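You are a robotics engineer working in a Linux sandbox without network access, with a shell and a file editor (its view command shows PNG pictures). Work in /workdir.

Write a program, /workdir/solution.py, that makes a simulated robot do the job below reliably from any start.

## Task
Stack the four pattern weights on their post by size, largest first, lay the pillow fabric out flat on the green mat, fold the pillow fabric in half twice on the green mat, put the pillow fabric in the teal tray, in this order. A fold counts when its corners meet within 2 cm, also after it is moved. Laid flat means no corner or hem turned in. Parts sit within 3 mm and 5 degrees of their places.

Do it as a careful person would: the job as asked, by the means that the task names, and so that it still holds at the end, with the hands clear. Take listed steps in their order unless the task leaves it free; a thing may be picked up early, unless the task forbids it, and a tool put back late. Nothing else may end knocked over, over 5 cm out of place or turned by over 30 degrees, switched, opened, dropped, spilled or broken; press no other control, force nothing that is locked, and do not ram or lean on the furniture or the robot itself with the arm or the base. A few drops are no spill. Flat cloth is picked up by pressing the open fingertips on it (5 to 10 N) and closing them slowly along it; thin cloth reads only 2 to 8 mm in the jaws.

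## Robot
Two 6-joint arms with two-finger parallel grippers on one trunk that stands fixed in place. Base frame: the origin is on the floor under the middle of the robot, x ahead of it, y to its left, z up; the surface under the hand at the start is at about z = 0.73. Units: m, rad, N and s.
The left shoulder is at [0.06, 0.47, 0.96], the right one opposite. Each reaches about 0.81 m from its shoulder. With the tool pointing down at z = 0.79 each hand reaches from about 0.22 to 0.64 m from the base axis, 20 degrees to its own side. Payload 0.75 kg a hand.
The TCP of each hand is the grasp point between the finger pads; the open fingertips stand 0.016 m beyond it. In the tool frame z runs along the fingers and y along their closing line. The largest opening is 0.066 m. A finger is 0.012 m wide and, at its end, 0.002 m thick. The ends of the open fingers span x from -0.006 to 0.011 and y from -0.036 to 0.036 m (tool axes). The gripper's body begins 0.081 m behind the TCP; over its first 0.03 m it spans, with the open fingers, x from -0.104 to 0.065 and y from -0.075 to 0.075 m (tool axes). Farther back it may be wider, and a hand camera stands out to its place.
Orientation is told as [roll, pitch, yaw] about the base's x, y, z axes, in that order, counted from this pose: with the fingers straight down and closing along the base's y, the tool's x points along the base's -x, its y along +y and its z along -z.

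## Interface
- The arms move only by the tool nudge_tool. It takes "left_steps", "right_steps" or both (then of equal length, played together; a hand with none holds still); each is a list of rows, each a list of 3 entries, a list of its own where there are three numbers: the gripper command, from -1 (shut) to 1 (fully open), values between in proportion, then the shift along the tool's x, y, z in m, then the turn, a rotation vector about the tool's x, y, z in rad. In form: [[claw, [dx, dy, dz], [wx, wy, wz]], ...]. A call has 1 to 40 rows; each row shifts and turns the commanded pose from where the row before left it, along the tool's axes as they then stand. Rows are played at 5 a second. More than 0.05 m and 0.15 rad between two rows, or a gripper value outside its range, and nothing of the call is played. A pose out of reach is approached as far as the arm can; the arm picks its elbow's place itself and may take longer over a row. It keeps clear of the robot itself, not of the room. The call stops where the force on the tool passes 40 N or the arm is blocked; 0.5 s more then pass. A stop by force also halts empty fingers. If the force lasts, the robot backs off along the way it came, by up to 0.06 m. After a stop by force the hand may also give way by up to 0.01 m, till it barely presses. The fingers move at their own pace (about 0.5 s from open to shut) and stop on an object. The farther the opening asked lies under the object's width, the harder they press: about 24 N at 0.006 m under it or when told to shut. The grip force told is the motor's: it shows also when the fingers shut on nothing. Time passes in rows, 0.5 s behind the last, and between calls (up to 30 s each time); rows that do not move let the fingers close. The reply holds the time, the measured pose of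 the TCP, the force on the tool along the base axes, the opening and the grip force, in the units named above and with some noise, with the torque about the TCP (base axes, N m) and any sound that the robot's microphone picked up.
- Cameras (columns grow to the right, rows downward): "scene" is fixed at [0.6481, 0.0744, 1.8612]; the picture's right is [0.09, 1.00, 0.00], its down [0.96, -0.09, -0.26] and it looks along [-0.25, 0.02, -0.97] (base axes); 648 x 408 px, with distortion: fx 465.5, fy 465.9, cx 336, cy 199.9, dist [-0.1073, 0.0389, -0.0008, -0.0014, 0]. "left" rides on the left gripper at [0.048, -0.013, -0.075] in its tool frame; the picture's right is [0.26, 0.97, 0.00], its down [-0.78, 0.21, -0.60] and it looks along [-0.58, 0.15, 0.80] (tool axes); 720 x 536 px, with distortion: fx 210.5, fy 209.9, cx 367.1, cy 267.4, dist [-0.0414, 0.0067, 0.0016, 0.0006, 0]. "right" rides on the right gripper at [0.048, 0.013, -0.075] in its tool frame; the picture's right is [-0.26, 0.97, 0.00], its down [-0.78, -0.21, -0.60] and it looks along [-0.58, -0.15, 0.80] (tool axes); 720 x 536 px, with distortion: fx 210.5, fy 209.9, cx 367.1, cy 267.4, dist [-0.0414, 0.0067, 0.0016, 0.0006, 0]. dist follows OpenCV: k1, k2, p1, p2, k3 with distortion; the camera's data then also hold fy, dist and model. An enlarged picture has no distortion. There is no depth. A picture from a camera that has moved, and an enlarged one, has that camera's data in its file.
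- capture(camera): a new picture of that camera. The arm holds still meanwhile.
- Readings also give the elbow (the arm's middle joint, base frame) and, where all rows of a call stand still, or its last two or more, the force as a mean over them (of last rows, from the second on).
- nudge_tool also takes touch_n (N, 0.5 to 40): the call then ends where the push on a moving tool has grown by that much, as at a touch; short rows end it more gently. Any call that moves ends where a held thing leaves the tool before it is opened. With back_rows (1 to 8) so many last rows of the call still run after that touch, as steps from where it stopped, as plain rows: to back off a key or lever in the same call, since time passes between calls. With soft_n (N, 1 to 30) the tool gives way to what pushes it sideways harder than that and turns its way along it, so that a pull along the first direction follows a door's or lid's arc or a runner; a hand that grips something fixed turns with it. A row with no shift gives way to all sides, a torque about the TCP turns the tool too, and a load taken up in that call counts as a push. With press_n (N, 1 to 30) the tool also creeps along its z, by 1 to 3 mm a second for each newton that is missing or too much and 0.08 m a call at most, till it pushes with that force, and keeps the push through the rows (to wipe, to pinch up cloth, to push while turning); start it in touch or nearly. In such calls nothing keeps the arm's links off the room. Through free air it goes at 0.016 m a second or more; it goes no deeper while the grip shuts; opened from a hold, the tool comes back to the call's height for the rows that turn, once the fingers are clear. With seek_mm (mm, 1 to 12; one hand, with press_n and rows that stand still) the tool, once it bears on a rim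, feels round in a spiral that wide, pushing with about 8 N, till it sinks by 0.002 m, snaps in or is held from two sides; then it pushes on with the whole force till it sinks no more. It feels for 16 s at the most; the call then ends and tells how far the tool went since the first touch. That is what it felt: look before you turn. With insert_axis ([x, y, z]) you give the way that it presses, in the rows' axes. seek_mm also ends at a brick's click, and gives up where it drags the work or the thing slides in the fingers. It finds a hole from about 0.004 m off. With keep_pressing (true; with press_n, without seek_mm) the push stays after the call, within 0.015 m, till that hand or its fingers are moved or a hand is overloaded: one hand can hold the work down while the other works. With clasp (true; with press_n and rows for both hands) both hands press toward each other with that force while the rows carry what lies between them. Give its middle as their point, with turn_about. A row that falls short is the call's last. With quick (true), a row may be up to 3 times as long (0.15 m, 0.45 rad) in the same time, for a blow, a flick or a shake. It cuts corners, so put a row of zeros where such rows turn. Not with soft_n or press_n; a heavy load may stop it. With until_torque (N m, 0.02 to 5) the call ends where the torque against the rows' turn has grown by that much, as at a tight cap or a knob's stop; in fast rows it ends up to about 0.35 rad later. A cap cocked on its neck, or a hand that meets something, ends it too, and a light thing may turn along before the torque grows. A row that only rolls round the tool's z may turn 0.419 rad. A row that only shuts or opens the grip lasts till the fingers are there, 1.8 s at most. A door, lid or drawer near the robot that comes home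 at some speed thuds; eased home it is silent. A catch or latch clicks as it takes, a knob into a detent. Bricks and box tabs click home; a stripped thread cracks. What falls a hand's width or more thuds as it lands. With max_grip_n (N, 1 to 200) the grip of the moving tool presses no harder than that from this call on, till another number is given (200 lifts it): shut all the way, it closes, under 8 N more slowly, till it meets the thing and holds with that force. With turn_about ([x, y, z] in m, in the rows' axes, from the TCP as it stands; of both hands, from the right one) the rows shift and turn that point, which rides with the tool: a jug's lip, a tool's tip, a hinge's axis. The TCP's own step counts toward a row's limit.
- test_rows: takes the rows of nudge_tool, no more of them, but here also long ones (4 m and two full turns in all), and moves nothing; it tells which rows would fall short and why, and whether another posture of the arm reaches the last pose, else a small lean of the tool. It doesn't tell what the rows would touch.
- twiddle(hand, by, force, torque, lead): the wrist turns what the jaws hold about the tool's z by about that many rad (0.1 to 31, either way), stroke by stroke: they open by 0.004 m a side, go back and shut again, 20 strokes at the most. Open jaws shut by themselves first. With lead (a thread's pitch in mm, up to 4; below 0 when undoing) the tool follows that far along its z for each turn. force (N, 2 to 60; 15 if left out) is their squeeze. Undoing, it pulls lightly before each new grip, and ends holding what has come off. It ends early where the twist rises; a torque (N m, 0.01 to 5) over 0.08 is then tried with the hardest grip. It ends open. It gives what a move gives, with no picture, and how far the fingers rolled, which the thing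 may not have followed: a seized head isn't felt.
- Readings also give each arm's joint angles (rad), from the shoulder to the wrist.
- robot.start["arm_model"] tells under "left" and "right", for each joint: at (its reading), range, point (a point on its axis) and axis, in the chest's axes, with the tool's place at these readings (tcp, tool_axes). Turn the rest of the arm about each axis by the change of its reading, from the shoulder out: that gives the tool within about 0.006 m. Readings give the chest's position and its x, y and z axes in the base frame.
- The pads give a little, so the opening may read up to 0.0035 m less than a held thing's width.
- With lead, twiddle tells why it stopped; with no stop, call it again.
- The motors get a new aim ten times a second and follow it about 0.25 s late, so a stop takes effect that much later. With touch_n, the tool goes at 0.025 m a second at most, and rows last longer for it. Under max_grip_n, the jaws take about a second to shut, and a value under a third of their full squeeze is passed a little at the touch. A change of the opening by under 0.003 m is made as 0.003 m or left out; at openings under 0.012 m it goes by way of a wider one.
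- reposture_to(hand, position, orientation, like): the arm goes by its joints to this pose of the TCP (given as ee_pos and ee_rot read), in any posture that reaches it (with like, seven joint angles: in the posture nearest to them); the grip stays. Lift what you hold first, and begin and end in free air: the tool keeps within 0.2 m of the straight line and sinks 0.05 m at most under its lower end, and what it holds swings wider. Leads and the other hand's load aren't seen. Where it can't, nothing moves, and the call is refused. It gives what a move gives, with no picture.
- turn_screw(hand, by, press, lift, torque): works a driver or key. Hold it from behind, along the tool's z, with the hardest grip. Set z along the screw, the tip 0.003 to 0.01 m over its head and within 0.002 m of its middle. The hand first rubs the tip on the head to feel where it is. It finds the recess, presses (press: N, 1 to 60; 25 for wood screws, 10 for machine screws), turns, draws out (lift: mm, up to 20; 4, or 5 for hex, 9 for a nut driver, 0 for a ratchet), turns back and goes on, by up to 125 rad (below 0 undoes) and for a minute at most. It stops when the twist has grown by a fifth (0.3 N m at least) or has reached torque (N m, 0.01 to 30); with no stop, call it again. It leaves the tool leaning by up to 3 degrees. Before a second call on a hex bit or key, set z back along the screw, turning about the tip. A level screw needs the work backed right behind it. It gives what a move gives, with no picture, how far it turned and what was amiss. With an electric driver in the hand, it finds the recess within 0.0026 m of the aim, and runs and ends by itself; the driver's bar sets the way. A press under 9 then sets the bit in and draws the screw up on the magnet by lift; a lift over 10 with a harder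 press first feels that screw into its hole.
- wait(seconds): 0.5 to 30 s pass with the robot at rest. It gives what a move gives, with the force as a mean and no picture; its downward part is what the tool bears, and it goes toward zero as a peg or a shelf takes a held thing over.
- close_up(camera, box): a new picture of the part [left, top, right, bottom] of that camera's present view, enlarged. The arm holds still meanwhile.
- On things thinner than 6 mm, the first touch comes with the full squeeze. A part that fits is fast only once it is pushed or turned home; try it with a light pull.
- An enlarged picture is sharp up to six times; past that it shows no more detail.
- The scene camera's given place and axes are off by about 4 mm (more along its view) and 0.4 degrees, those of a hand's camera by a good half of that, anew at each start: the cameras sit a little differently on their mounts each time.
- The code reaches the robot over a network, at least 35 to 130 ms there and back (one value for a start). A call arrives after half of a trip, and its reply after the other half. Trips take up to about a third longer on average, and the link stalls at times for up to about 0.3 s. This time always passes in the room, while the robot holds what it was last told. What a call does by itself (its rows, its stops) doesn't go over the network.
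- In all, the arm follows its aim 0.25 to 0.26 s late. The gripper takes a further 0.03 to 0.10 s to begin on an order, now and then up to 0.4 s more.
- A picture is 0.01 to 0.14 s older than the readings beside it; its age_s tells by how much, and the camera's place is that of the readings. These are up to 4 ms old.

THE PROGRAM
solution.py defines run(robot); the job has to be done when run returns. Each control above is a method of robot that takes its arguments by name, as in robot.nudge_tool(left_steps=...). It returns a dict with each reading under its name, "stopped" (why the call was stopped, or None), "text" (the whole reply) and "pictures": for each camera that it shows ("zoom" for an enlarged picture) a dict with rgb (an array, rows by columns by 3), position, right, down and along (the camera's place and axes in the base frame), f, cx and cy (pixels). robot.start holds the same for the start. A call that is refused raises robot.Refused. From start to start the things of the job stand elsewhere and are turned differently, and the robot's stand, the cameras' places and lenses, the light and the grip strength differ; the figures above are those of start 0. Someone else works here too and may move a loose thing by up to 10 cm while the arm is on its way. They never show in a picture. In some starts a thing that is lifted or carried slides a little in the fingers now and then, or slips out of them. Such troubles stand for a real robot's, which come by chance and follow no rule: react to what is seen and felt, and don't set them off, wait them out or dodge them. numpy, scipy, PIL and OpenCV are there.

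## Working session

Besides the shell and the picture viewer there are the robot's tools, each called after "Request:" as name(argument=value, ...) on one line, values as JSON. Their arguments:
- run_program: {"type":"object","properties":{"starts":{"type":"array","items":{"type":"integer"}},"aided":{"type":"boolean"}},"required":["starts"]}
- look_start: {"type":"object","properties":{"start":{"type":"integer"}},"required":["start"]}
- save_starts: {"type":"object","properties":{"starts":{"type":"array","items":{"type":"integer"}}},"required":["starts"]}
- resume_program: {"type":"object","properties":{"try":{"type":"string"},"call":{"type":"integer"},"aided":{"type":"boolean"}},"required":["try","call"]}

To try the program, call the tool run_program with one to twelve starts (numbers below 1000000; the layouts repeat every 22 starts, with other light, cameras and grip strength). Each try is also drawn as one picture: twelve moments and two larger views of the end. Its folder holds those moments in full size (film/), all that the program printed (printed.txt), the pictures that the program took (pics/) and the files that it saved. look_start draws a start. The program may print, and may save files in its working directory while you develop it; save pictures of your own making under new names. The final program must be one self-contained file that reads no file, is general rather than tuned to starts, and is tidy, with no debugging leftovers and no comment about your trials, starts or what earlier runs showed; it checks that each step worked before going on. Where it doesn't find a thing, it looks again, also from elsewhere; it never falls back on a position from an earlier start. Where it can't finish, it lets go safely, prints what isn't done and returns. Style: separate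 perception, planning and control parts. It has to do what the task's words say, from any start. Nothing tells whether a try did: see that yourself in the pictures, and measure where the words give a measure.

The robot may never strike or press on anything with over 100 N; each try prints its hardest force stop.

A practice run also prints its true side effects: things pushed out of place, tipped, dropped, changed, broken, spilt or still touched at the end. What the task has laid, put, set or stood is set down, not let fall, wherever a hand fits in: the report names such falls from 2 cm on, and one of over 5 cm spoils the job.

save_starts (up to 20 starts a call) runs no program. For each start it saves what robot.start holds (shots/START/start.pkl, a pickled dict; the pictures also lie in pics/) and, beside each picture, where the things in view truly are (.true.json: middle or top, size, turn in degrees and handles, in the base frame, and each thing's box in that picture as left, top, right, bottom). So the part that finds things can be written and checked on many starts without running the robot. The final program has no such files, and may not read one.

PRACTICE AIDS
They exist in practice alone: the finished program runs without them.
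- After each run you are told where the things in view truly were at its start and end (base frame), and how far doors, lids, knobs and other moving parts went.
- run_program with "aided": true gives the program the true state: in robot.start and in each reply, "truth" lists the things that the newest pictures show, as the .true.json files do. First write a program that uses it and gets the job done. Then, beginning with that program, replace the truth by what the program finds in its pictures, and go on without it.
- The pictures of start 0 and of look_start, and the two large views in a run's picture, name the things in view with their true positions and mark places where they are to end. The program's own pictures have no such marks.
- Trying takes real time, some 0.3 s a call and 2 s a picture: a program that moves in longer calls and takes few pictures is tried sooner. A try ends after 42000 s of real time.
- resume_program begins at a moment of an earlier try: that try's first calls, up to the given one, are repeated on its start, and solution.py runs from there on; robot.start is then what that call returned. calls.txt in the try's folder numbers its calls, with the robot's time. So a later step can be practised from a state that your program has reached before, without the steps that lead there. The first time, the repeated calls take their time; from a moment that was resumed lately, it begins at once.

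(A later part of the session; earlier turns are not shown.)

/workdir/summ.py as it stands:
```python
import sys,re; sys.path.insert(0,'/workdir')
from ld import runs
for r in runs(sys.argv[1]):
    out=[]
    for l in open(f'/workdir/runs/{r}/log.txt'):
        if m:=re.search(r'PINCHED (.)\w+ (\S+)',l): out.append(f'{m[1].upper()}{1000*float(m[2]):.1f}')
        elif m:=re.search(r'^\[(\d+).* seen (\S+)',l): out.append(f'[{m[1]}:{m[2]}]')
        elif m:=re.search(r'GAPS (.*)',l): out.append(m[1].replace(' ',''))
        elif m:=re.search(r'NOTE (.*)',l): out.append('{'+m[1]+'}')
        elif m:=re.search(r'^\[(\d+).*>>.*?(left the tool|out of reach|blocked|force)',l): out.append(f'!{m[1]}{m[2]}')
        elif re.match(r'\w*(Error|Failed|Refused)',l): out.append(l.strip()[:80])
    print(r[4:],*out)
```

Request:
run_program(starts=[0,1,2,3,4,5,8,7,10,13,16,18], aided=true)

```text
start 0: the program ran to its end; ended at 747 s after 490 calls; force stops 0; side effects: none; picture: runs/025_start0/film.png
truly, at the start (base frame, m): weight post middle [0.554, -0.252, 0.772], turned 93.0 degrees; large pattern weight middle [0.424, -0.294, 0.744], turned -69.0 degrees; medium pattern weight middle [0.313, -0.263, 0.744], turned -69.0 degrees; small pattern weight middle [0.332, -0.328, 0.744], turned -79.0 degrees; tiny pattern weight middle [0.396, -0.222, 0.744], turned -69.0 degrees; pillow fabric middle [0.685, 0.479, 0.753], its own corners [[0.739, 0.59, 0.745], [0.573, 0.54, 0.739], [0.615, 0.371, 0.739], [0.809, 0.431, 0.747]], 27% lying open; green mat top [0.475, 0.075, 0.73], turned 90.0 degrees; fabric tray top [0.39, 0.48, 0.734], turned -93.0 degrees; pattern weight tray middle [0.369, -0.283, 0.736], turned -69.0 degrees; teal tray middle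 [0.39, 0.48, 0.75], turned -93.0 degrees
truly, at the end (base frame, m): weight post middle [0.554, -0.252, 0.772], turned 93.0 degrees; large pattern weight middle [0.424, -0.293, 0.744], turned -69.0 degrees; medium pattern weight middle [0.313, -0.263, 0.744], turned -69.0 degrees; small pattern weight middle [0.332, -0.327, 0.744], turned -79.0 degrees; tiny pattern weight middle [0.385, -0.218, 0.744], turned -48.0 degrees; pillow fabric middle [0.437, 0.082, 0.733], its own corners [[0.504, 0.31, 0.731], [0.593, -0.081, 0.749], [0.312, -0.157, 0.731], [0.324, 0.223, 0.747]], 90% lying open; green mat top [0.475, 0.075, 0.73], turned 90.0 degrees; fabric tray top [0.39, 0.48, 0.734], turned -93.0 degrees; pattern weight tray middle [0.369, -0.282, 0.736], turned -69.0 degrees; teal tray middle [0.39, 0.48, 0.75], turned -93.0 degrees; remnant basket middle [0.687, 0.476, 0.76], turned -74.0 degrees

start 1: the program ran to its end; ended at 505 s after 306 calls; force stops 0; side effects: none; picture: runs/025_start1/film.png
truly, at the start (base frame, m): weight post middle [0.565, -0.33, 0.772], turned -36.0 degrees; large pattern weight middle [0.407, -0.416, 0.744], turned -94.0 degrees; medium pattern weight middle [0.318, -0.342, 0.744], turned -94.0 degrees; small pattern weight middle [0.332, -0.428, 0.744], turned -92.0 degrees; tiny pattern weight middle [0.412, -0.339, 0.744], turned -94.0 degrees; pillow fabric middle [0.647, 0.384, 0.753], its own corners [[0.761, 0.43, 0.745], [0.605, 0.505, 0.739], [0.523, 0.352, 0.739], [0.706, 0.266, 0.747]], 28% lying open; green mat top [0.475, -0.025, 0.73], turned 90.0 degrees; fabric tray top [0.37, 0.328, 0.734], turned -85.0 degrees; pattern weight tray middle [0.362, -0.383, 0.736], turned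 -94.0 degrees; teal tray middle [0.37, 0.328, 0.75], turned -85.0 degrees
truly, at the end (base frame, m): weight post middle [0.565, -0.33, 0.772], turned -36.0 degrees; large pattern weight middle [0.407, -0.416, 0.744], turned -94.0 degrees; medium pattern weight middle [0.318, -0.342, 0.744], turned -94.0 degrees; small pattern weight middle [0.332, -0.428, 0.744], turned -92.0 degrees; tiny pattern weight middle [0.412, -0.339, 0.744], turned -94.0 degrees; pillow fabric middle [0.409, 0.042, 0.743], its own corners [[0.403, 0.131, 0.772], [0.403, -0.091, 0.742], [0.464, -0.13, 0.745], [0.358, -0.008, 0.769]], 31% lying open; green mat top [0.475, -0.025, 0.73], turned 90.0 degrees; fabric tray top [0.371, 0.35, 0.734], turned -83.0 degrees; teal tray middle [0.371, 0.35, 0.75], turned -83.0 degrees; remnant basket middle [0.647, 0.381, 0.76], turned -117.0 degrees; pattern weight tray middle [0.362, -0.383, 0.736], turned -94.0 degrees

start 2: the program ran to its end; ended at 656 s after 426 calls; force stops 2, the hardest at 41 N; side effects: none; picture: runs/025_start2/film.png
truly, at the start (base frame, m): weight post middle [0.533, -0.404, 0.772], turned 109.0 degrees; large pattern weight middle [0.398, -0.451, 0.744], turned -98.0 degrees; medium pattern weight middle [0.315, -0.371, 0.744], turned -98.0 degrees; small pattern weight middle [0.305, -0.449, 0.744], turned -98.0 degrees; tiny pattern weight middle [0.409, -0.375, 0.744], turned -98.0 degrees; pillow fabric middle [0.696, 0.342, 0.753], its own corners [[0.748, 0.454, 0.745], [0.583, 0.402, 0.739], [0.628, 0.234, 0.739], [0.82, 0.296, 0.747]], 27% lying open; green mat top [0.475, -0.025, 0.73], turned 90.0 degrees; fabric tray top [0.383, 0.321, 0.734], turned -81.0 degrees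; pattern weight tray middle [0.356, -0.415, 0.736], turned -98.0 degrees; teal tray middle [0.383, 0.321, 0.75], turned -81.0 degrees
truly, at the end (base frame, m): weight post middle [0.533, -0.404, 0.772], turned 109.0 degrees; large pattern weight middle [0.398, -0.451, 0.744], turned -98.0 degrees; medium pattern weight middle [0.315, -0.371, 0.744], turned -98.0 degrees; small pattern weight middle [0.305, -0.449, 0.744], turned -98.0 degrees; tiny pattern weight middle [0.409, -0.375, 0.744], turned -98.0 degrees; pillow fabric middle [0.557, -0.037, 0.733], its own corners [[0.653, -0.277, 0.731], [0.7, 0.106, 0.731], [0.445, 0.174, 0.75], [0.41, -0.188, 0.736]], 86% lying open; green mat top [0.475, -0.025, 0.73], turned 90.0 degrees; fabric tray top [0.395, 0.303, 0.734], turned -81.0 degrees; remnant basket middle [0.698, 0.34, 0.76], turned -74.0 degrees; teal tray middle [0.395, 0.303, 0.75], turned -81.0 degrees; pattern weight tray middle [0.356, -0.415, 0.736], turned -98.0 degrees

start 3: the program ran to its end; ended at 476 s after 295 calls; force stops 0; side effects: none; picture: runs/025_start3/film.png
truly, at the start (base frame, m): weight post middle [0.569, -0.28, 0.772], turned -178.0 degrees; large pattern weight middle [0.437, -0.342, 0.744], turned -105.0 degrees; medium pattern weight middle [0.365, -0.253, 0.744], turned -105.0 degrees; small pattern weight middle [0.331, -0.317, 0.744], turned -63.0 degrees; tiny pattern weight middle [0.457, -0.268, 0.744], turned -105.0 degrees; pillow fabric middle [0.679, 0.483, 0.753], its own corners [[0.743, 0.588, 0.745], [0.573, 0.554, 0.739], [0.599, 0.382, 0.739], [0.798, 0.424, 0.747]], 28% lying open; green mat top [0.475, 0.075, 0.73], turned 90.0 degrees; fabric tray top [0.384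, 0.413, 0.734], turned -91.0 degrees; teal tray middle [0.384, 0.413, 0.75], turned -91.0 degrees; pattern weight tray middle [0.399, -0.301, 0.736], turned -105.0 degrees; remnant basket middle [0.681, 0.48, 0.76], turned -80.0 degrees
truly, at the end (base frame, m): weight post middle [0.569, -0.28, 0.772], turned -178.0 degrees; large pattern weight middle [0.437, -0.342, 0.744], turned -105.0 degrees; medium pattern weight middle [0.365, -0.253, 0.744], turned -105.0 degrees; small pattern weight middle [0.331, -0.317, 0.744], turned -63.0 degrees; tiny pattern weight middle [0.457, -0.268, 0.744], turned -105.0 degrees; pillow fabric middle [0.398, 0.008, 0.741], its own corners [[0.454, -0.171, 0.734], [0.373, 0.117, 0.766], [0.442, 0.117, 0.738], [0.469, -0.017, 0.741]], 32% lying open; green mat top [0.475, 0.075, 0.73], turned 90.0 degrees; fabric tray top [0.384, 0.413, 0.734], turned -91.0 degrees; pattern weight tray middle [0.399, -0.301, 0.736], turned -105.0 degrees; teal tray middle [0.384, 0.413, 0.75], turned -91.0 degrees

start 4: the program ran to its end; ended at 463 s after 302 calls; force stops 0; side effects: none; picture: runs/025_start4/film.png
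truly, at the start (base frame, m): weight post middle [0.562, -0.352, 0.772], turned 2.0 degrees; large pattern weight middle [0.422, -0.427, 0.744], turned 68.0 degrees; medium pattern weight middle [0.327, -0.363, 0.744], turned -77.0 degrees; small pattern weight middle [0.344, -0.439, 0.744], turned -77.0 degrees; tiny pattern weight middle [0.415, -0.334, 0.744], turned -77.0 degrees; pillow fabric middle [0.63, 0.399, 0.753], its own corners [[0.716, 0.488, 0.745], [0.543, 0.493, 0.739], [0.53, 0.319, 0.739], [0.733, 0.315, 0.747]], 27% lying open; green mat top [0.475, -0.025, 0.73], turned 90.0 degrees; fabric tray top [0.368, 0.356, 0.734], turned -88.0 degrees; teal tray middle [0.368, 0.356, 0.75], turned -88.0 degrees; pattern weight tray middle [0.38, -0.39, 0.736], turned -77.0 degrees
truly, at the end (base frame, m): weight post middle [0.562, -0.352, 0.772], turned 2.0 degrees; large pattern weight middle [0.422, -0.427, 0.744], turned 68.0 degrees; medium pattern weight middle [0.327, -0.363, 0.744], turned -77.0 degrees; small pattern weight middle [0.344, -0.439, 0.744], turned -77.0 degrees; tiny pattern weight middle [0.415, -0.334, 0.744], turned -77.0 degrees; pillow fabric middle [0.437, 0.04, 0.742], its own corners [[0.412, -0.213, 0.731], [0.443, 0.146, 0.731], [0.34, 0.218, 0.737], [0.38, -0.056, 0.731]], 41% lying open; green mat top [0.475, -0.025, 0.73], turned 90.0 degrees; fabric tray top [0.368, 0.356, 0.734], turned -88.0 degrees; pattern weight tray middle [0.38, -0.39, 0.736], turned -77.0 degrees; teal tray middle [0.368, 0.356, 0.75], turned -88.0 degrees

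start 5: the program ran to its end; ended at 458 s after 285 calls; force stops 1, the hardest at 44 N; side effects: none; picture: runs/025_start5/film.png
truly, at the start (base frame, m): weight post middle [0.574, -0.277, 0.772], turned -60.0 degrees; large pattern weight middle [0.427, -0.377, 0.744], turned -82.0 degrees; medium pattern weight middle [0.344, -0.328, 0.744], turned -149.0 degrees; small pattern weight middle [0.337, -0.4, 0.744], turned -82.0 degrees; tiny pattern weight middle [0.419, -0.289, 0.744], turned 31.0 degrees; pillow fabric middle [0.681, 0.433, 0.753], its own corners [[0.752, 0.534, 0.745], [0.58, 0.512, 0.739], [0.595, 0.338, 0.739], [0.795, 0.366, 0.747]], 27% lying open; green mat top [0.475, 0.025, 0.73], turned 90.0 degrees; fabric tray top [0.385, 0.411, 0.734], turned -86.0 degrees; pattern weight tray middle [0.377, -0.354, 0.736], turned -82.0 degrees
truly, at the end (base frame, m): weight post middle [0.574, -0.277, 0.772], turned -60.0 degrees; large pattern weight middle [0.427, -0.377, 0.744], turned -82.0 degrees; medium pattern weight middle [0.356, -0.328, 0.744], turned -165.0 degrees; small pattern weight middle [0.337, -0.4, 0.744], turned -82.0 degrees; tiny pattern weight middle [0.419, -0.289, 0.744], turned 31.0 degrees; pillow fabric middle [0.426, -0.003, 0.743], its own corners [[0.437, -0.062, 0.731], [0.421, 0.211, 0.731], [0.431, 0.105, 0.731], [0.401, -0.21, 0.73]], 43% lying open; green mat top [0.475, 0.025, 0.73], turned 90.0 degrees; fabric tray top [0.385, 0.412, 0.734], turned -86.0 degrees; teal tray middle [0.385, 0.412, 0.75], turned -86.0 degrees; remnant basket middle [0.682, 0.431, 0.76], turned -84.0 degrees; pattern weight tray middle [0.377, -0.354, 0.736], turned -82.0 degrees

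start 8: the program ran to its end; ended at 504 s after 316 calls; force stops 0; side effects: none; picture: runs/025_start8/film.png
truly, at the start (base frame, m): weight post middle [0.56, -0.364, 0.772], turned -36.0 degrees; large pattern weight middle [0.422, -0.431, 0.744], turned -90.0 degrees; medium pattern weight middle [0.329, -0.364, 0.744], turned -90.0 degrees; small pattern weight middle [0.329, -0.442, 0.744], turned -90.0 degrees; tiny pattern weight middle [0.407, -0.353, 0.744], turned -172.0 degrees; pillow fabric middle [0.647, 0.311, 0.753], its own corners [[0.718, 0.412, 0.745], [0.546, 0.39, 0.739], [0.56, 0.217, 0.739], [0.761, 0.244, 0.747]], 28% lying open; green mat top [0.475, -0.025, 0.73], turned 90.0 degrees; fabric tray top [0.398, 0.363, 0.734], turned -87.0 degrees; pattern weight tray middle [0.375, -0.401, 0.736], turned -90.0 degrees
truly, at the end (base frame, m): weight post middle [0.56, -0.364, 0.772], turned -36.0 degrees; large pattern weight middle [0.422, -0.431, 0.744], turned -90.0 degrees; medium pattern weight middle [0.329, -0.364, 0.744], turned -90.0 degrees; tiny pattern weight middle [0.407, -0.353, 0.744], turned -172.0 degrees; pillow fabric middle [0.474, 0.153, 0.741], its own corners [[0.224, 0.228, 0.731], [0.509, 0.149, 0.74], [0.631, 0.205, 0.752], [0.384, 0.166, 0.731]], 33% lying open; green mat top [0.475, -0.025, 0.73], turned 90.0 degrees; fabric tray top [0.398, 0.363, 0.734], turned -87.0 degrees; pattern weight tray middle [0.375, -0.401, 0.736], turned -90.0 degrees; teal tray middle [0.398, 0.363, 0.75], turned -87.0 degrees

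start 7: the program ran to its end; ended at 463 s after 288 calls; force stops 0; side effects: none; picture: runs/025_start7/film.png
truly, at the start (base frame, m): weight post middle [0.573, -0.366, 0.772], turned 131.0 degrees; large pattern weight middle [0.403, -0.447, 0.744], turned -94.0 degrees; medium pattern weight middle [0.324, -0.37, 0.744], turned 111.0 degrees; small pattern weight middle [0.325, -0.443, 0.744], turned 1.0 degrees; tiny pattern weight middle [0.408, -0.371, 0.744], turned -94.0 degrees; pillow fabric middle [0.65, 0.318, 0.753], its own corners [[0.746, 0.395, 0.745], [0.574, 0.422, 0.739], [0.54, 0.251, 0.739], [0.741, 0.222, 0.747]], 27% lying open; green mat top [0.475, -0.025, 0.73], turned 90.0 degrees; fabric tray top [0.394, 0.366, 0.734], turned -94.0 degrees; pattern weight tray middle [0.358, -0.414, 0.736], turned -94.0 degrees; teal tray middle [0.394, 0.366, 0.75], turned -94.0 degrees; remnant basket middle [0.65, 0.315, 0.76], turned -100.0 degrees
truly, at the end (base frame, m): weight post middle [0.6, -0.438, 0.772], turned 132.0 degrees; large pattern weight middle [0.403, -0.447, 0.744], turned -94.0 degrees; medium pattern weight middle [0.324, -0.37, 0.744], turned 111.0 degrees; small pattern weight middle [0.325, -0.443, 0.744], turned 1.0 degrees; tiny pattern weight middle [0.408, -0.371, 0.744], turned -94.0 degrees; pillow fabric middle [0.408, -0.034, 0.744], its own corners [[0.474, -0.002, 0.731], [0.439, -0.229, 0.732], [0.309, -0.115, 0.735], [0.391, 0.084, 0.731]], 37% lying open; green mat top [0.475, -0.025, 0.73], turned 90.0 degrees; fabric tray top [0.394, 0.366, 0.734], turned -94.0 degrees; pattern weight tray middle [0.358, -0.414, 0.736], turned -94.0 degrees; teal tray middle [0.394,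 0.366, 0.75], turned -94.0 degrees

start 10: the program ran to its end; ended at 795 s after 496 calls; force stops 0; side effects: none; picture: runs/025_start10/film.png
truly, at the start (base frame, m): weight post middle [0.583, -0.274, 0.772], turned 79.0 degrees; large pattern weight middle [0.467, -0.388, 0.744], turned -84.0 degrees; medium pattern weight middle [0.367, -0.329, 0.744], turned -84.0 degrees; small pattern weight middle [0.375, -0.407, 0.744], turned -84.0 degrees; tiny pattern weight middle [0.477, -0.314, 0.744], turned 145.0 degrees; pillow fabric middle [0.664, 0.413, 0.753], its own corners [[0.736, 0.513, 0.745], [0.564, 0.493, 0.739], [0.577, 0.319, 0.739], [0.778, 0.345, 0.747]], 27% lying open; green mat top [0.525, 0.025, 0.73], turned 90.0 degrees; fabric tray top [0.407, 0.382, 0.734], turned -88.0 degrees; teal tray middle [0.407, 0.382, 0.75], turned -88.0 degrees; pattern weight tray middle [0.417, -0.363, 0.736], turned -84.0 degrees
truly, at the end (base frame, m): weight post middle [0.583, -0.274, 0.772], turned 79.0 degrees; large pattern weight middle [0.467, -0.388, 0.744], turned -84.0 degrees; medium pattern weight middle [0.367, -0.329, 0.744], turned -84.0 degrees; small pattern weight middle [0.375, -0.407, 0.744], turned -84.0 degrees; tiny pattern weight middle [0.477, -0.314, 0.744], turned 145.0 degrees; pillow fabric middle [0.387, -0.011, 0.745], its own corners [[0.38, 0.16, 0.734], [0.428, -0.199, 0.732], [0.471, 0.001, 0.739], [0.374, 0.092, 0.731]], 29% lying open; green mat top [0.525, 0.025, 0.73], turned 90.0 degrees; fabric tray top [0.415, 0.38, 0.734], turned -87.0 degrees; pattern weight tray middle [0.417, -0.363, 0.736], turned -84.0 degrees; teal tray middle [0.415, 0.38, 0.75], turned -87.0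 degrees

start 13: the program ran to its end; ended at 443 s after 272 calls; force stops 0; side effects: none; picture: runs/025_start13/film.png
truly, at the start (base frame, m): weight post middle [0.573, -0.384, 0.772], turned 38.0 degrees; large pattern weight middle [0.407, -0.437, 0.744], turned -86.0 degrees; medium pattern weight middle [0.309, -0.376, 0.744], turned -86.0 degrees; small pattern weight middle [0.315, -0.454, 0.744], turned -86.0 degrees; tiny pattern weight middle [0.401, -0.36, 0.744], turned -86.0 degrees; pillow fabric middle [0.607, 0.377, 0.753], its own corners [[0.681, 0.475, 0.745], [0.509, 0.459, 0.739], [0.518, 0.285, 0.739], [0.719, 0.306, 0.747]], 27% lying open; green mat top [0.475, -0.025, 0.73], turned 90.0 degrees; fabric tray top [0.357, 0.369, 0.734], turned -91.0 degrees; teal tray middle [0.357, 0.369, 0.75], turned -91.0 degrees; pattern weight tray middle [0.358, -0.41, 0.736], turned -86.0 degrees
truly, at the end (base frame, m): weight post middle [0.573, -0.384, 0.772], turned 38.0 degrees; large pattern weight middle [0.407, -0.437, 0.744], turned -86.0 degrees; medium pattern weight middle [0.309, -0.376, 0.744], turned -86.0 degrees; small pattern weight middle [0.315, -0.454, 0.744], turned -86.0 degrees; tiny pattern weight middle [0.401, -0.36, 0.744], turned -86.0 degrees; pillow fabric middle [0.406, 0.171, 0.746], its own corners [[0.415, 0.006, 0.734], [0.494, 0.182, 0.75], [0.343, 0.107, 0.74], [0.373, 0.224, 0.731]], 21% lying open; green mat top [0.475, -0.025, 0.73], turned 90.0 degrees; fabric tray top [0.357, 0.369, 0.734], turned -91.0 degrees; teal tray middle [0.357, 0.369, 0.75], turned -91.0 degrees; remnant basket middle [0.608, 0.374, 0.76], turned -86.0 degrees; pattern weight tray middle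 [0.358, -0.41, 0.736], turned -86.0 degrees

start 16: the program ran to its end; ended at 765 s after 470 calls; force stops 0; side effects: none; picture: runs/025_start16/film.png
truly, at the start (base frame, m): weight post middle [0.544, -0.306, 0.772], turned 114.0 degrees; large pattern weight middle [0.413, -0.442, 0.744], turned -95.0 degrees; medium pattern weight middle [0.327, -0.365, 0.744], turned -95.0 degrees; small pattern weight middle [0.32, -0.443, 0.744], turned -95.0 degrees; tiny pattern weight middle [0.398, -0.353, 0.744], turned 51.0 degrees; pillow fabric middle [0.684, 0.364, 0.753], its own corners [[0.747, 0.47, 0.745], [0.577, 0.434, 0.739], [0.606, 0.262, 0.739], [0.804, 0.306, 0.747]], 27% lying open; green mat top [0.475, -0.025, 0.73], turned 90.0 degrees; fabric tray top [0.37, 0.356, 0.734], turned -90.0 degrees; teal tray middle [0.37, 0.356, 0.75], turned -90.0 degrees; pattern weight tray middle [0.369, -0.407, 0.736], turned -95.0 degrees
truly, at the end (base frame, m): weight post middle [0.544, -0.306, 0.772], turned 114.0 degrees; large pattern weight middle [0.413, -0.442, 0.744], turned -95.0 degrees; medium pattern weight middle [0.327, -0.365, 0.744], turned -95.0 degrees; small pattern weight middle [0.32, -0.443, 0.744], turned -95.0 degrees; tiny pattern weight middle [0.398, -0.353, 0.744], turned 51.0 degrees; pillow fabric middle [0.492, -0.043, 0.732], its own corners [[0.64, 0.19, 0.733], [0.639, -0.226, 0.731], [0.355, -0.271, 0.736], [0.343, 0.148, 0.731]], 97% lying open; green mat top [0.475, -0.025, 0.73], turned 90.0 degrees; remnant basket middle [0.686, 0.361, 0.76], turned -79.0 degrees; teal tray middle [0.363, 0.363, 0.75], turned -92.0 degrees; pattern weight tray middle [0.369, -0.407, 0.736],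 turned -95.0 degrees

start 18: the program ran to its end; ended at 537 s after 331 calls; force stops 0; side effects: none; picture: runs/025_start18/film.png
truly, at the start (base frame, m): weight post middle [0.583, -0.378, 0.772], turned -35.0 degrees; large pattern weight middle [0.452, -0.415, 0.744], turned -93.0 degrees; medium pattern weight middle [0.366, -0.35, 0.744], turned 42.0 degrees; small pattern weight middle [0.359, -0.421, 0.744], turned -93.0 degrees; tiny pattern weight middle [0.456, -0.338, 0.744], turned -93.0 degrees; pillow fabric middle [0.634, 0.409, 0.753], its own corners [[0.729, 0.487, 0.745], [0.557, 0.511, 0.739], [0.525, 0.34, 0.739], [0.726, 0.314, 0.747]], 27% lying open; green mat top [0.475, -0.025, 0.73], turned 90.0 degrees; fabric tray top [0.378, 0.379, 0.734], turned -94.0 degrees; pattern weight tray middle [0.407, -0.383, 0.736], turned -93.0 degrees
truly, at the end (base frame, m): weight post middle [0.583, -0.378, 0.772], turned -35.0 degrees; large pattern weight middle [0.452, -0.415, 0.744], turned -93.0 degrees; medium pattern weight middle [0.366, -0.35, 0.744], turned 42.0 degrees; small pattern weight middle [0.359, -0.421, 0.744], turned -93.0 degrees; tiny pattern weight middle [0.456, -0.338, 0.744], turned -93.0 degrees; pillow fabric middle [0.386, -0.038, 0.738], its own corners [[0.494, 0.146, 0.745], [0.413, -0.203, 0.77], [0.431, -0.225, 0.743], [0.451, 0.101, 0.735]], 41% lying open; green mat top [0.475, -0.025, 0.73], turned 90.0 degrees; fabric tray top [0.378, 0.379, 0.734], turned -94.0 degrees; pattern weight tray middle [0.407, -0.383, 0.736], turned -93.0 degrees; teal tray middle [0.378, 0.379, 0.75], turned -94.0 degrees
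```

```bash
cd /workdir; python3 summ.py '025*' | cut -c1-1500; cat tmp/t1.py
```

```text
start0 [39:0.0309] [173,174,203,173,251,260] {[117, 117, 92, 75] 20 -263} L3.2 [50:0.0316] R9.7 {0.35} [64:0.0555] {l2:325 r0:21} L3.4 {0.38} [77:0.0634] {l2:35 r0:293} {MISHAP a tip of the fabric is out of reach} [86:0.0399] [207,148,304,86,352,157] {[127, 112, 136, 150] 18 2} L3.1 [97:0.0317] R2.3 {0.32} [110:0.052] {l2:336 r0:21} !116left the tool L2.0 {0.38} [126:0.0656] {l2:71 r0:297} {MISHAP a tip of the fabric is out of reach} [135:0.0412] [319,70,299,101,374,236] {[146, 106, 143, 121] 70 -59} L2.3 [146:0.037] R2.3 {0.38} [160:0.0627] {l2:359 r0:23} L1.7 {0.38} [174:0.0585] {l2:22 r0:307} R2.9 {0.38} [188:0.0618] {l2:346 r0:35} {MISHAP the fabric shows no corner} [197:0.0404] [291,95,97,196,291,139] {[134, 98, 105, 138] 21 -49} L3.5 [208:0.0225] R2.2 {0.27} [224:0.042] {l2:351 r0:22} !230left the tool L2.3 {0.34} [240:0.0713] {l2:54 r0:316} R2.3 {0.38} [254:0.0699] {l2:353 r0:21} L3.2 {0.24} [272:0.0603] {l3:14 r1:334 0.31} !278left the tool R2.1 {0.35} [293:0.1126] [423,204,378,253,484,436] {[94, 146, 94, 120] 6 0} {relay -1} R4.2 L4.6 {0.35} [319:0.1023] [403,204,363,162,418,429] {[130, 147, 134, 142] 0 30} {relay -1} R2.7 L4.3 !336left the tool {0.35} [347:0.1079] [400,220,330,171,388,435] {[151, 151, 130, 141] 1 24} {relay -1} R9.0 L4.2 {0.35} [372:0.1066] [400,229,359,150,411,433] {[132, 148, 105, 145] 0 25} {relay 1} R2.2 L3.9 !394left the tool {0.35} [406:0.1131] [409,294,385,130,451,432] {[92, 138, 93, 120] 5 27} {relay -1} R2.1 !421left the tool L4.8 {0.35} [4
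start1 [39:0.0374] [173,173,202,172,250,259] {[34, 109, 69, 120] 17 -271} !45left the tool L2.0 [52:0.0302] R2.4 {0.32} [69:0.0455] {l2:300 r0:25} {MISHAP a tip of the fabric is out of reach} [78:0.044] [349,92,337,38,318,359] {[113, 102, 105, 120] 14 52} L3.1 [89:0.0343] R2.4 {0.37} [104:0.0708] {l2:346 r0:17} !112left the tool L2.4 {0.24} !119left the tool [126:0.064] {l3:169 r1:371 0.34} R2.4 {0.35} [146:0.0352] [220,281,199,264,323,98] {[90, 108, 83, 111] 47 -29} !153left the tool R2.4 [161:0.0521] L2.0 {0.38} [176:0.0361] {l2:307 r0:292} {MISHAP the fabric does not trail from the hand} [185:0.0361] [254,28,188,275,271,165] {[83, 133, 103, 165] 26 -59} R2.0 !192left the tool [197:0.0509] L3.4 {0.38} [211:0.0653] {l2:47 r0:336} R2.4 {0.38} [224:0.0739] {l2:258 r0:17} L2.0 {0.24} [242:0.0483] {l0:316 r2:333 0.44} {MISHAP the fabric has not fallen open} [251:0.0483] [314,126,224,175,362,143] {[153, 131, 93, 167] 9 -47} R3.4 [262:0.0323] L2.0 {0.32} [276:0.0518] {l0:25 r2:346} R3.7 {0.37} [289:0.0582] {l0:281 r2:65} L2.0 {0.38} [301:0.0542] {l0:53 r2:332} {MISHAP the fabric shows no corner}
start2 [39:0.0353] [173,173,201,173,250,259] {[118, 105, 97, 75] 15 -235} L2.0 [52:0.0382] R3.4 {0.26} [67:0.0281] {l1:320 r3:33} !69force !71force L3.4 {0.34} [82:0.0529] {l2:42 r3:267} R4.1 {0.38} [95:0.0484] {l2:292 r0:29} {MISHAP the fabric shows no corner} [104:0.0441] [378,37,354,52,381,354] {[157, 41, 107, 108] 14 33} !109left the tool R2.0 [117:0.0272] L2.0 {0.32} [132:0.0581] {l2:28 r0:300} R2.4 {0.24} !143left the tool [150:0.0799] {l3:313 r1:146 0.3} L2.4 {0.35} [172:0.037] [309,169,75,222,210,104] {[169, 107, 115, 161] 10 -3} !177left the tool L2.4 [185:0.0416] R4.4 {0.38} [202:0.0676] {l0:287 r2:23} L2.7 {0.38} [214:0.0704] {l0:6 r2:334} R2.4 {0.24} [231:0.0898] {l1:298 r3:37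 0.33} L2.0 {0.35} [250:0.1304] [430,301,420,298,525,513] {[95, 85, 101, 96] 2 3} {relay -1} R2.4 L2.0 {0.35} [281:0.1286] [427,296,425,268,513,508] {[94, 112, 103, 99] 4 -2} {relay 1} R4.1 L2.0 {0.35} [313:0.1304] [417,303,414,256,514,487] {[135, 110, 107, 96] 5 1} {relay 1} R3.7 L2.0 {0.35} [344:0.129] [414,302,414,261,514,485] {[142, 111, 97, 93] 15 4} {relay 1} R3.7 L2.7 {0.35} [372:0.1264] [415,282,411,258,515,471] {[148, 106, 160, 92] 15 -11} {relay -1} R2.0 L2.4 {0.35} [399:0.1134] [377,216,346,252,492,359] {[121, 101, 132, 104] 10 -19} {relay 1} R3.7 L3.1 {0.35} {MISHAP the fabric does not lie flat}
start3 [39:0.0334] [173,173,203,172,251,259] {[140, 101, 95, 85] 16 -271} !44left the tool L2.0 [51:0.0345] {MISHAP a tip of the fabric is out of reach} [61:0.0395] [204,104,222,105,272,194] {[98, 105, 96, 129] 34 45} R3.5 [75:0.0225] L3.0 {0.34} [90:0.0543] {l2:19 r0:286} {MISHAP a tip of the fabric is out of reach} [99:0.0477] [259,193,348,142,425,157] {[107, 113, 135, 136] 0 -28} L2.2 !107left the tool [112:0.0452] R2.0 {0.37} [128:0.0362] {l2:298 r0:356} {MISHAP the fabric does not trail from the hand} [137:0.0362] [189,190,210,187,69,78] {[166, 135, 108, 113] 23 15} L1.8 [148:0.0362] {MISHAP a tip of the fabric is out of reach} [157:0.0362] [186,207,214,185,61,72] {[168, 140, 108, 109] 15 21} L3.0 [170:0.0377] !178left the tool R1.3 {0.28} [188:0.0376] {l1:311 r1:263} {MISHAP the fabric does not trail from the hand} [197:0.0376] [294,81,63,185,215,134] {[150, 115, 147, 117] 25 42} L4.7 [208:0.0227] {MISHAP a tip of the fabric is out of reach} [217:0.0271] [81,38,43,65,44,55] {[163, 142, 127, 150] 0 31} L3.5 [228:0.0164] {MISHAP the fabric does not trail from the hand} [237:0.0229] [138,65,79,82,102,70] {[135, 75, 118, 118] 14 26} L2.2 [248:0.049] R2.2 {0.35} [263:0.0687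] {l1:323 r0:22} L3.0 {0.38} [275:0.0719] {l2:38 r0:310} R2.5 {0.38} [288:0.0742] {l1:289 r0:34} {MISHAP the fabric shows no corner} !290left the tool
start4 [39:0.0369] [173,174,203,173,251,260] {[138, 133, 74, 71] 22 -268} L2.2 [50:0.0346] R2.2 {0.29} [65:0.0669] {l2:297 r3:38} L4.0 {0.24} !75left the tool [82:0.0313] {l1:51 r0:490 0.18} {MISHAP the fabric has not fallen open} [92:0.0434] [280,223,175,115,61,394] {[171, 107, 90, 123] 0 1} R1.8 [104:0.0437] {MISHAP the fabric does not trail from the hand} [113:0.0437] [280,224,174,114,60,393] {[108, 141, 94, 125] 0 1} L9.4 [123:0.0446] !130left the tool R2.2 {0.29} [141:0.0773] {l1:288 r0:41} L2.2 {0.33} [156:0.0476] {l2:53 r0:339} R2.5 {0.24} [172:0.0473] {l1:377 r3:21 0.19} {MISHAP the fabric has not fallen open} [181:0.0626] [245,253,205,133,102,370] {[115, 94, 169, 121] 16 36} L2.2 [192:0.0578] !201left the tool R2.5 {0.33} [211:0.0523] {l1:297 r3:36} L4.0 {0.37} [223:0.0557] {l1:14 r3:326} R2.2 {0.24} !236left the tool [242:0.0596] {l0:401 r2:42 0.25} {MISHAP the fabric has not fallen open} [252:0.0797] [216,209,120,280,322,260] {[130, 115, 129, 95] 1 -16} R2.2 [265:0.047] L4.3 {0.37} [281:0.0628] {l1:34 r3:311} R2.5 {0.24} [297:0.0303] {l3:569 r0:26 0.18} {MISHAP the fabric has not fallen open}
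start5 [39:0.0353] [173,174,202,173,251,260] {[109, 110, 100, 82] 13 -257} L2.5 [51:0.0337] R3.2 {0.29} [64:0.0626] {l2:325 r3:57} L3.2 {0.38} [76:0.0698] {l2:10 r3:312} !79force R3.2 {0.38} [90:0.029] {l2:303 r0:320} {MISHAP the fabric shows no corner} [99:0.029] [144,153,92,137,220,77] {[145, 125, 107, 96] 12 -3} L7.9 [110:0.0236] {MISHAP the fabric does not trail from the hand} [119:0.0252] [163,192,40,69,40,227] {[119, 110, 86, 118] 3 34} !124left the tool L2.5 [132:0.0374] R4.0 {0.32} [147:0.0276] {l2:325 r0:27} L4.3 {0.33} [160:0.0383] {l2:37 r0:310} !166left the tool R1.8 {0.36} [176:0.0357] {l2:335 r0:71} {MISHAP the fabric shows no corner} [185:0.04] [342,60,288,58,300,337] {[99, 99, 135, 129] 44 13} L2.2 [196:0.0366] R2.5 {0.34} [210:0.0615] {l1:345 r3:16} L2.2 {0.24} [227:0.0487] {l0:51 r2:445 0.26} {MISHAP the fabric has not fallen open} [236:0.0435] [233,220,181,246,383,112] {[169, 131, 150, 102] 18 54} L3.2 [247:0.0294] R2.5 {0.33} [262:0.0399] {l0:320 r2:24} L2.2 {0.24} [280:0.071] {l1:40 r3:388 0.26} {MISHAP the fabric has not fallen open}
start7 [39:0.0357] [174,174,203,173,251,260] {[108, 117, 104, 80] 15 -189} L3.2 [50:0.0357] R2.5 {0.29} [65:0.0778] {l2:309 r3:81} L2.3 {0.38} [78:0.0785] {l1:15 r3:367} R2.7 {0.24} [95:0.0836] {l0:342 r2:33 0.32} L2.3 {0.35} [115:0.1292] [433,270,426,306,537,496] {[94, 119, 94, 91] 6 27} {relay -1} R2.3 !129left the tool L2.5 !135left the tool {0.35} [147:0.1355] [436,304,431,312,547,516] {[96, 115, 93, 88] 6 19} {FLAT 221} {crease1} R2.5 L2.3 {hang[[-2,18,59],[16,16,50]]} {down[[-9,-15,1],[-11,-15,4]]} [172:0.0716] {F1[[-9,-15,1],[-11,-15,4]]} {moved [59.0, 49.0]} {fixr p9 z [12.0, 11.0] 0.0023} [185:0.0696] {rep[[8,-9,5],[-13,-18,4]]} {fixl p9 z [4.0, 1.0] 0.0025} [200:0.0689] {rep[[-11,2,2],[-2,-16,2]]} {openr p9 z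 [26.0, 27.0] 0.0027} {openl p9 z [16.0, 1.0] 0.004} {0.35} [225:0.0693] [409,21,417,14,420,406] {[92, 100, 105, 117] 1 20} L2.5 [237:0.043] R2.5 {0.36} [254:0.0615] {l3:324 r1:31} !260left the tool L2.1 {0.38} [270:0.0446] {l3:5 r1:309} R2.9 {0.38} [283:0.0558] {l3:315 r1:29} {MISHAP the fabric shows no corner}
start8 [39:0.0361] [173,173,202,173,251,260] {[91, 105, 124, 75] 19 -181} L0.7 [52:0.0351] {MISHAP a tip of the fabric is out of reach} [61:0.0357] [173,171,190,173,240,260] {[109, 108, 127, 80] 19 -180} L3.0 [73:0.0162] {MISHAP a tip of the fabric is out of reach} [82:0.0347] [228,172,55,26,67,224] {[121, 122, 156, 110] 11 23} !91left the tool R2.1 [98:0.0351] L3.9 {0.28} [112:0.0287] {l1:73 r3:300} !118left the tool R2.5 {0.35} [128:0.0414] {l1:351 r3:14} L3.0 {0.38} [141:0.0325] {l1:10 r0:286} {MISHAP the fabric shows no corner} [150:0.0322] [269,31,290,59,292,268] {[104, 108, 118, 133] 16 35} R3.0 [162:0.0567] L2.5 {0.36} [177:0.0525] {l1:39 r3:326} R5.3 {0.38} [192:0.0712] {l1:321 r3:31} L2.3 {0.38} [205:0.0616] {l1:33 r3:299} {MISHAP the fabric shows no corner} [214:0.0401] [313,222,41,111,135,215] {[119, 109, 117, 126] 18 42} R3.9 [225:0.0379] L3.0 {0.26} [240:0.0612] {l1:31 r3:348} R2.3 {0.24} [258:0.0598] {l2:493 r0:46 0.18} {MISHAP the fabric has not fallen open} [267:0.0421] [265,194,246,159,367,106] {[99, 145, 148, 99] 35 29} R2.5 [278:0.0478] L3.2 {0.38} [293:0.0548] {l2:9 r0:330} R2.1 {0.24} [311:0.0439] {l0:277 r1:273 0.5} {MISHAP the fabric has not fallen open}
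start10 [39:0.0337] [173,174,202,173,250,260] {[143, 97, 93, 75] 17 -239} L2.3 [51:0.0413] R2.0 {0.28} [66:0.041] {l2:304 r0:57} L2.0 {0.24} [84:0.0557] {l0:304 r2:327 0.44} {MISHAP the fabric has not fallen open} [93:0.0557] [316,62,116,265,356,119] {[150, 123, 140, 27] 2 -76} R2.3 [104:0.0282] L2.9 {0.31} [119:0.0386] {l0:42 r2:303} R3.5 {0.34} [132:0.0458] {l0:342 r2:63} L3.2 {0.37} [144:0.0454] {l0:25 r2:278} {MISHAP the fabric shows no corner} [153:0.0362] [302,141,258,138,393,174] {[155, 151, 80, 95] 5 39} L2.1 !163left the tool [166:0.0383] R2.3 {0.37} [184:0.0559] {l0:351 r2:19} L2.0 {0.38} [196:0.0456] {l0:9 r2:309} {MISHAP a tip of the fabric is out of reach} [205:0.0434] [404,150,36,229,260,186] {[108, 153, 91, 112] 0 8} !210left the tool R2.5 [218:0.0374] L2.5 {0.38} [235:0.0669] {l3:40 r1:331} R3.4 {0.38} [248:0.0665] {l3:299 r1:17} L2.0 {0.38} [264:0.0683] {l3:43 r1:303} {MISHAP the fabric shows no corner} [273:0.047] [273,139,250,93,221,336] {[153, 158, 112, 131] 0 11} L3.1 [284:0.0562] R2.2 {0.37} [299:0.057] {l3:305 r1:22} L2.3 !308left the tool {0.24} [316:0.0638] {l2:247 r0:351 0.4} R2.6 {0.35} [337:0.0515] [207,122,226,141,85,348] {[100, 161, 129, 156] 3 -24} R2.5 [350:0.0308] !358left the tool L2.0 {0.28} [368:0.0558] {l1:21 r3:372} R2.3 {0.33} [383:0.1122] {l1:304 r0:19} L2.3 {0.38} [398:0.0602] {l2:43 r0:301} R2.0 {0.24} [416:0.0506] {l3:378 r2:293 0.42} L2.0 {0.35} [435:0.0511] [199,187,247,154,372,64] {[140, 107, 66, 151] 11 -74} L2.6 [446:0.0385] R2.
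start13 [39:0.0365] [172,174,202,173,250,259] {[128, 123, 105, 86] 16 -249} L2.7 [50:0.0418] R2.0 {0.3} [66:0.0345] {l2:297 r0:301} {MISHAP the fabric does not trail from the hand} [75:0.0346] [85,242,228,94,188,30] {[128, 122, 107, 100] 2 3} L2.0 [86:0.0342] {MISHAP a tip of the fabric is out of reach} [95:0.0342] [87,242,230,98,188,30] {[132, 121, 157, 99] 5 10} !102left the tool L1.9 [110:0.0346] R2.3 {0.33} [126:0.0439] {l2:463 r0:79} {MISHAP a tip of the fabric is out of reach} [135:0.0194] [129,188,128,76,97,61] {[115, 124, 136, 105] 6 1} L5.0 [147:0.031] {MISHAP a tip of the fabric is out of reach} [156:0.04] [224,78,219,29,198,238] {[115, 128, 150, 135] 6 -62} L2.4 [168:0.0567] R2.2 {0.38} [183:0.069] {l2:309 r0:29} {MISHAP a tip of the fabric is out of reach} [192:0.0587] [294,203,298,168,456,126] {[168, 104, 98, 113] 4 -5} R2.6 [203:0.0418] L2.4 {0.38} [218:0.0613] {l2:16 r0:313} R2.0 {0.24} [235:0.0429] {l0:322 r2:280 0.41} L2.2 {0.35} [253:0.0323] [267,184,37,242,226,198] {[79, 115, 130, 81] 27 3} L3.3 [267:0.0248] {MISHAP the fabric does not trail from the hand}
start16 [39:0.0359] [173,174,202,173,251,260] {[104, 116, 97, 82] 14 -244} L2.4 [50:0.038] R2.0 {0.3} [66:0.0393] {l2:278 r0:46} {MISHAP a tip of the fabric is out of reach} [75:0.0483] [295,185,338,121,445,218] {[96, 137, 72, 162] 10 2} !82left the tool L2.3 !86left the tool [91:0.0449] R2.3 {0.38} [106:0.0703] {l1:301 r3:74} L2.2 {0.37} [118:0.0811] {l1:28 r3:332} R2.0 !126out of reach {MISHAP a hand was stopped on its way} [135:0.0705] [334,138,407,112,312,400] {[109, 138, 99, 135] 2 38} !141left the tool R1.9 [148:0.0356] L2.3 {0.38} [165:0.0581] {l2:44 r0:375} R3.3 {0.38} [178:0.0455] {l2:340 r0:18} L3.6 {0.38} [191:0.0412] {l2:39 r0:320} {MISHAP the fabric shows no corner} [200:0.0425] [172,62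,275,82,200,252] {[107, 142, 120, 164] 4 7} R2.7 [211:0.0339] !217left the tool L2.1 {0.37} [228:0.0686] {l1:20 r3:337} R2.4 {0.24} [243:0.0694] {l0:356 r2:35 0.32} !250left the tool L1.9 {0.35} [264:0.1298] [414,268,402,290,529,457] {[88, 138, 102, 135] 1 26} {relay 1} R2.6 L1.9 {0.35} [293:0.123] [365,264,406,277,521,413] {[98, 121, 103, 133] 9 13} {relay -1} R2.2 L2.5 {0.35} [321:0.1324] [408,283,417,287,535,465] {[96, 138, 102, 138] 3 27} {relay 1} R6.9 L2.4 {0.35} [356:0.1307] [428,280,421,302,543,485] {[96, 136, 94, 147] 10 9} {relay 1} R2.7 L2.4 {0.35} [390:0.1329] [432,296,418,298,542,494] {[98, 119, 97, 146] 9 17} {relay 1} R2.4 L1.8 {0.35} [417:0.1284] [403,263,415,296,535,452] {[95, 142, 96, 139] 9 18} {relay -1} R2.3 L2.4 {0.35} [443:0.134] [425,301,415,293,539,488] {[9
start18 [39:0.0343] [173,173,202,173,251,259] {[133, 131, 105, 96] 15 -280} L3.0 [50:0.0425] !59left the tool R2.6 {0.28} [69:0.0396] {l2:315 r0:20} L2.6 {0.24} [84:0.0462] {l1:22 r3:518 0.19} {MISHAP the fabric has not fallen open} [93:0.0478] [343,239,72,55,108,308] {[116, 101, 123, 101] 34 16} L3.3 [104:0.0415] R2.2 {0.31} [120:0.0475] {l2:282 r0:47} L2.2 {0.24} [135:0.0478] {l1:36 r0:551 0.21} {MISHAP the fabric has not fallen open} [144:0.0378] [272,166,129,40,114,272] {[110, 128, 132, 163] 4 41} R2.2 [155:0.0161] L2.2 {0.33} [168:0.0474] {l2:18 r3:322} R3.0 {0.38} [181:0.0503] {l2:306 r0:52} L3.3 {0.38} [194:0.0619] {l2:19 r0:319} {MISHAP the fabric shows no corner} [203:0.0386] [270,193,330,158,464,145] {[100, 138, 141, 108] 4 9} L3.3 [214:0.0372] R3.0 {0.27} [230:0.0596] {l3:361 r1:38} L3.0 {0.35} [245:0.0666] {l3:48 r1:267} R3.3 {0.36} [258:0.051] {l3:296 r1:57} {MISHAP the fabric shows no corner} [267:0.0435] [370,164,221,58,220,355] {[152, 147, 105, 93] 15 31} !272left the tool L2.2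 [280:0.045] R4.1 {0.35} [297:0.0404] {l0:362 r1:53} !303left the tool L2.2 {0.36} [313:0.0586] {l0:77 r1:324} R2.6 {0.38} [326:0.0566] {l0:355 r2:27} {MISHAP the fabric shows no corner}
import sys; sys.path.insert(0,'/workdir')
from ld import *
import tops as T
_v=T.views
T.views=lambda r:[v for v in _v(r) if v.kind=='scene_view' and v.focal[0]>600]
T.tops(sys.argv[1],int(sys.argv[2]),int(sys.argv[3]),sel=slice(0,int(sys.argv[4])))
```

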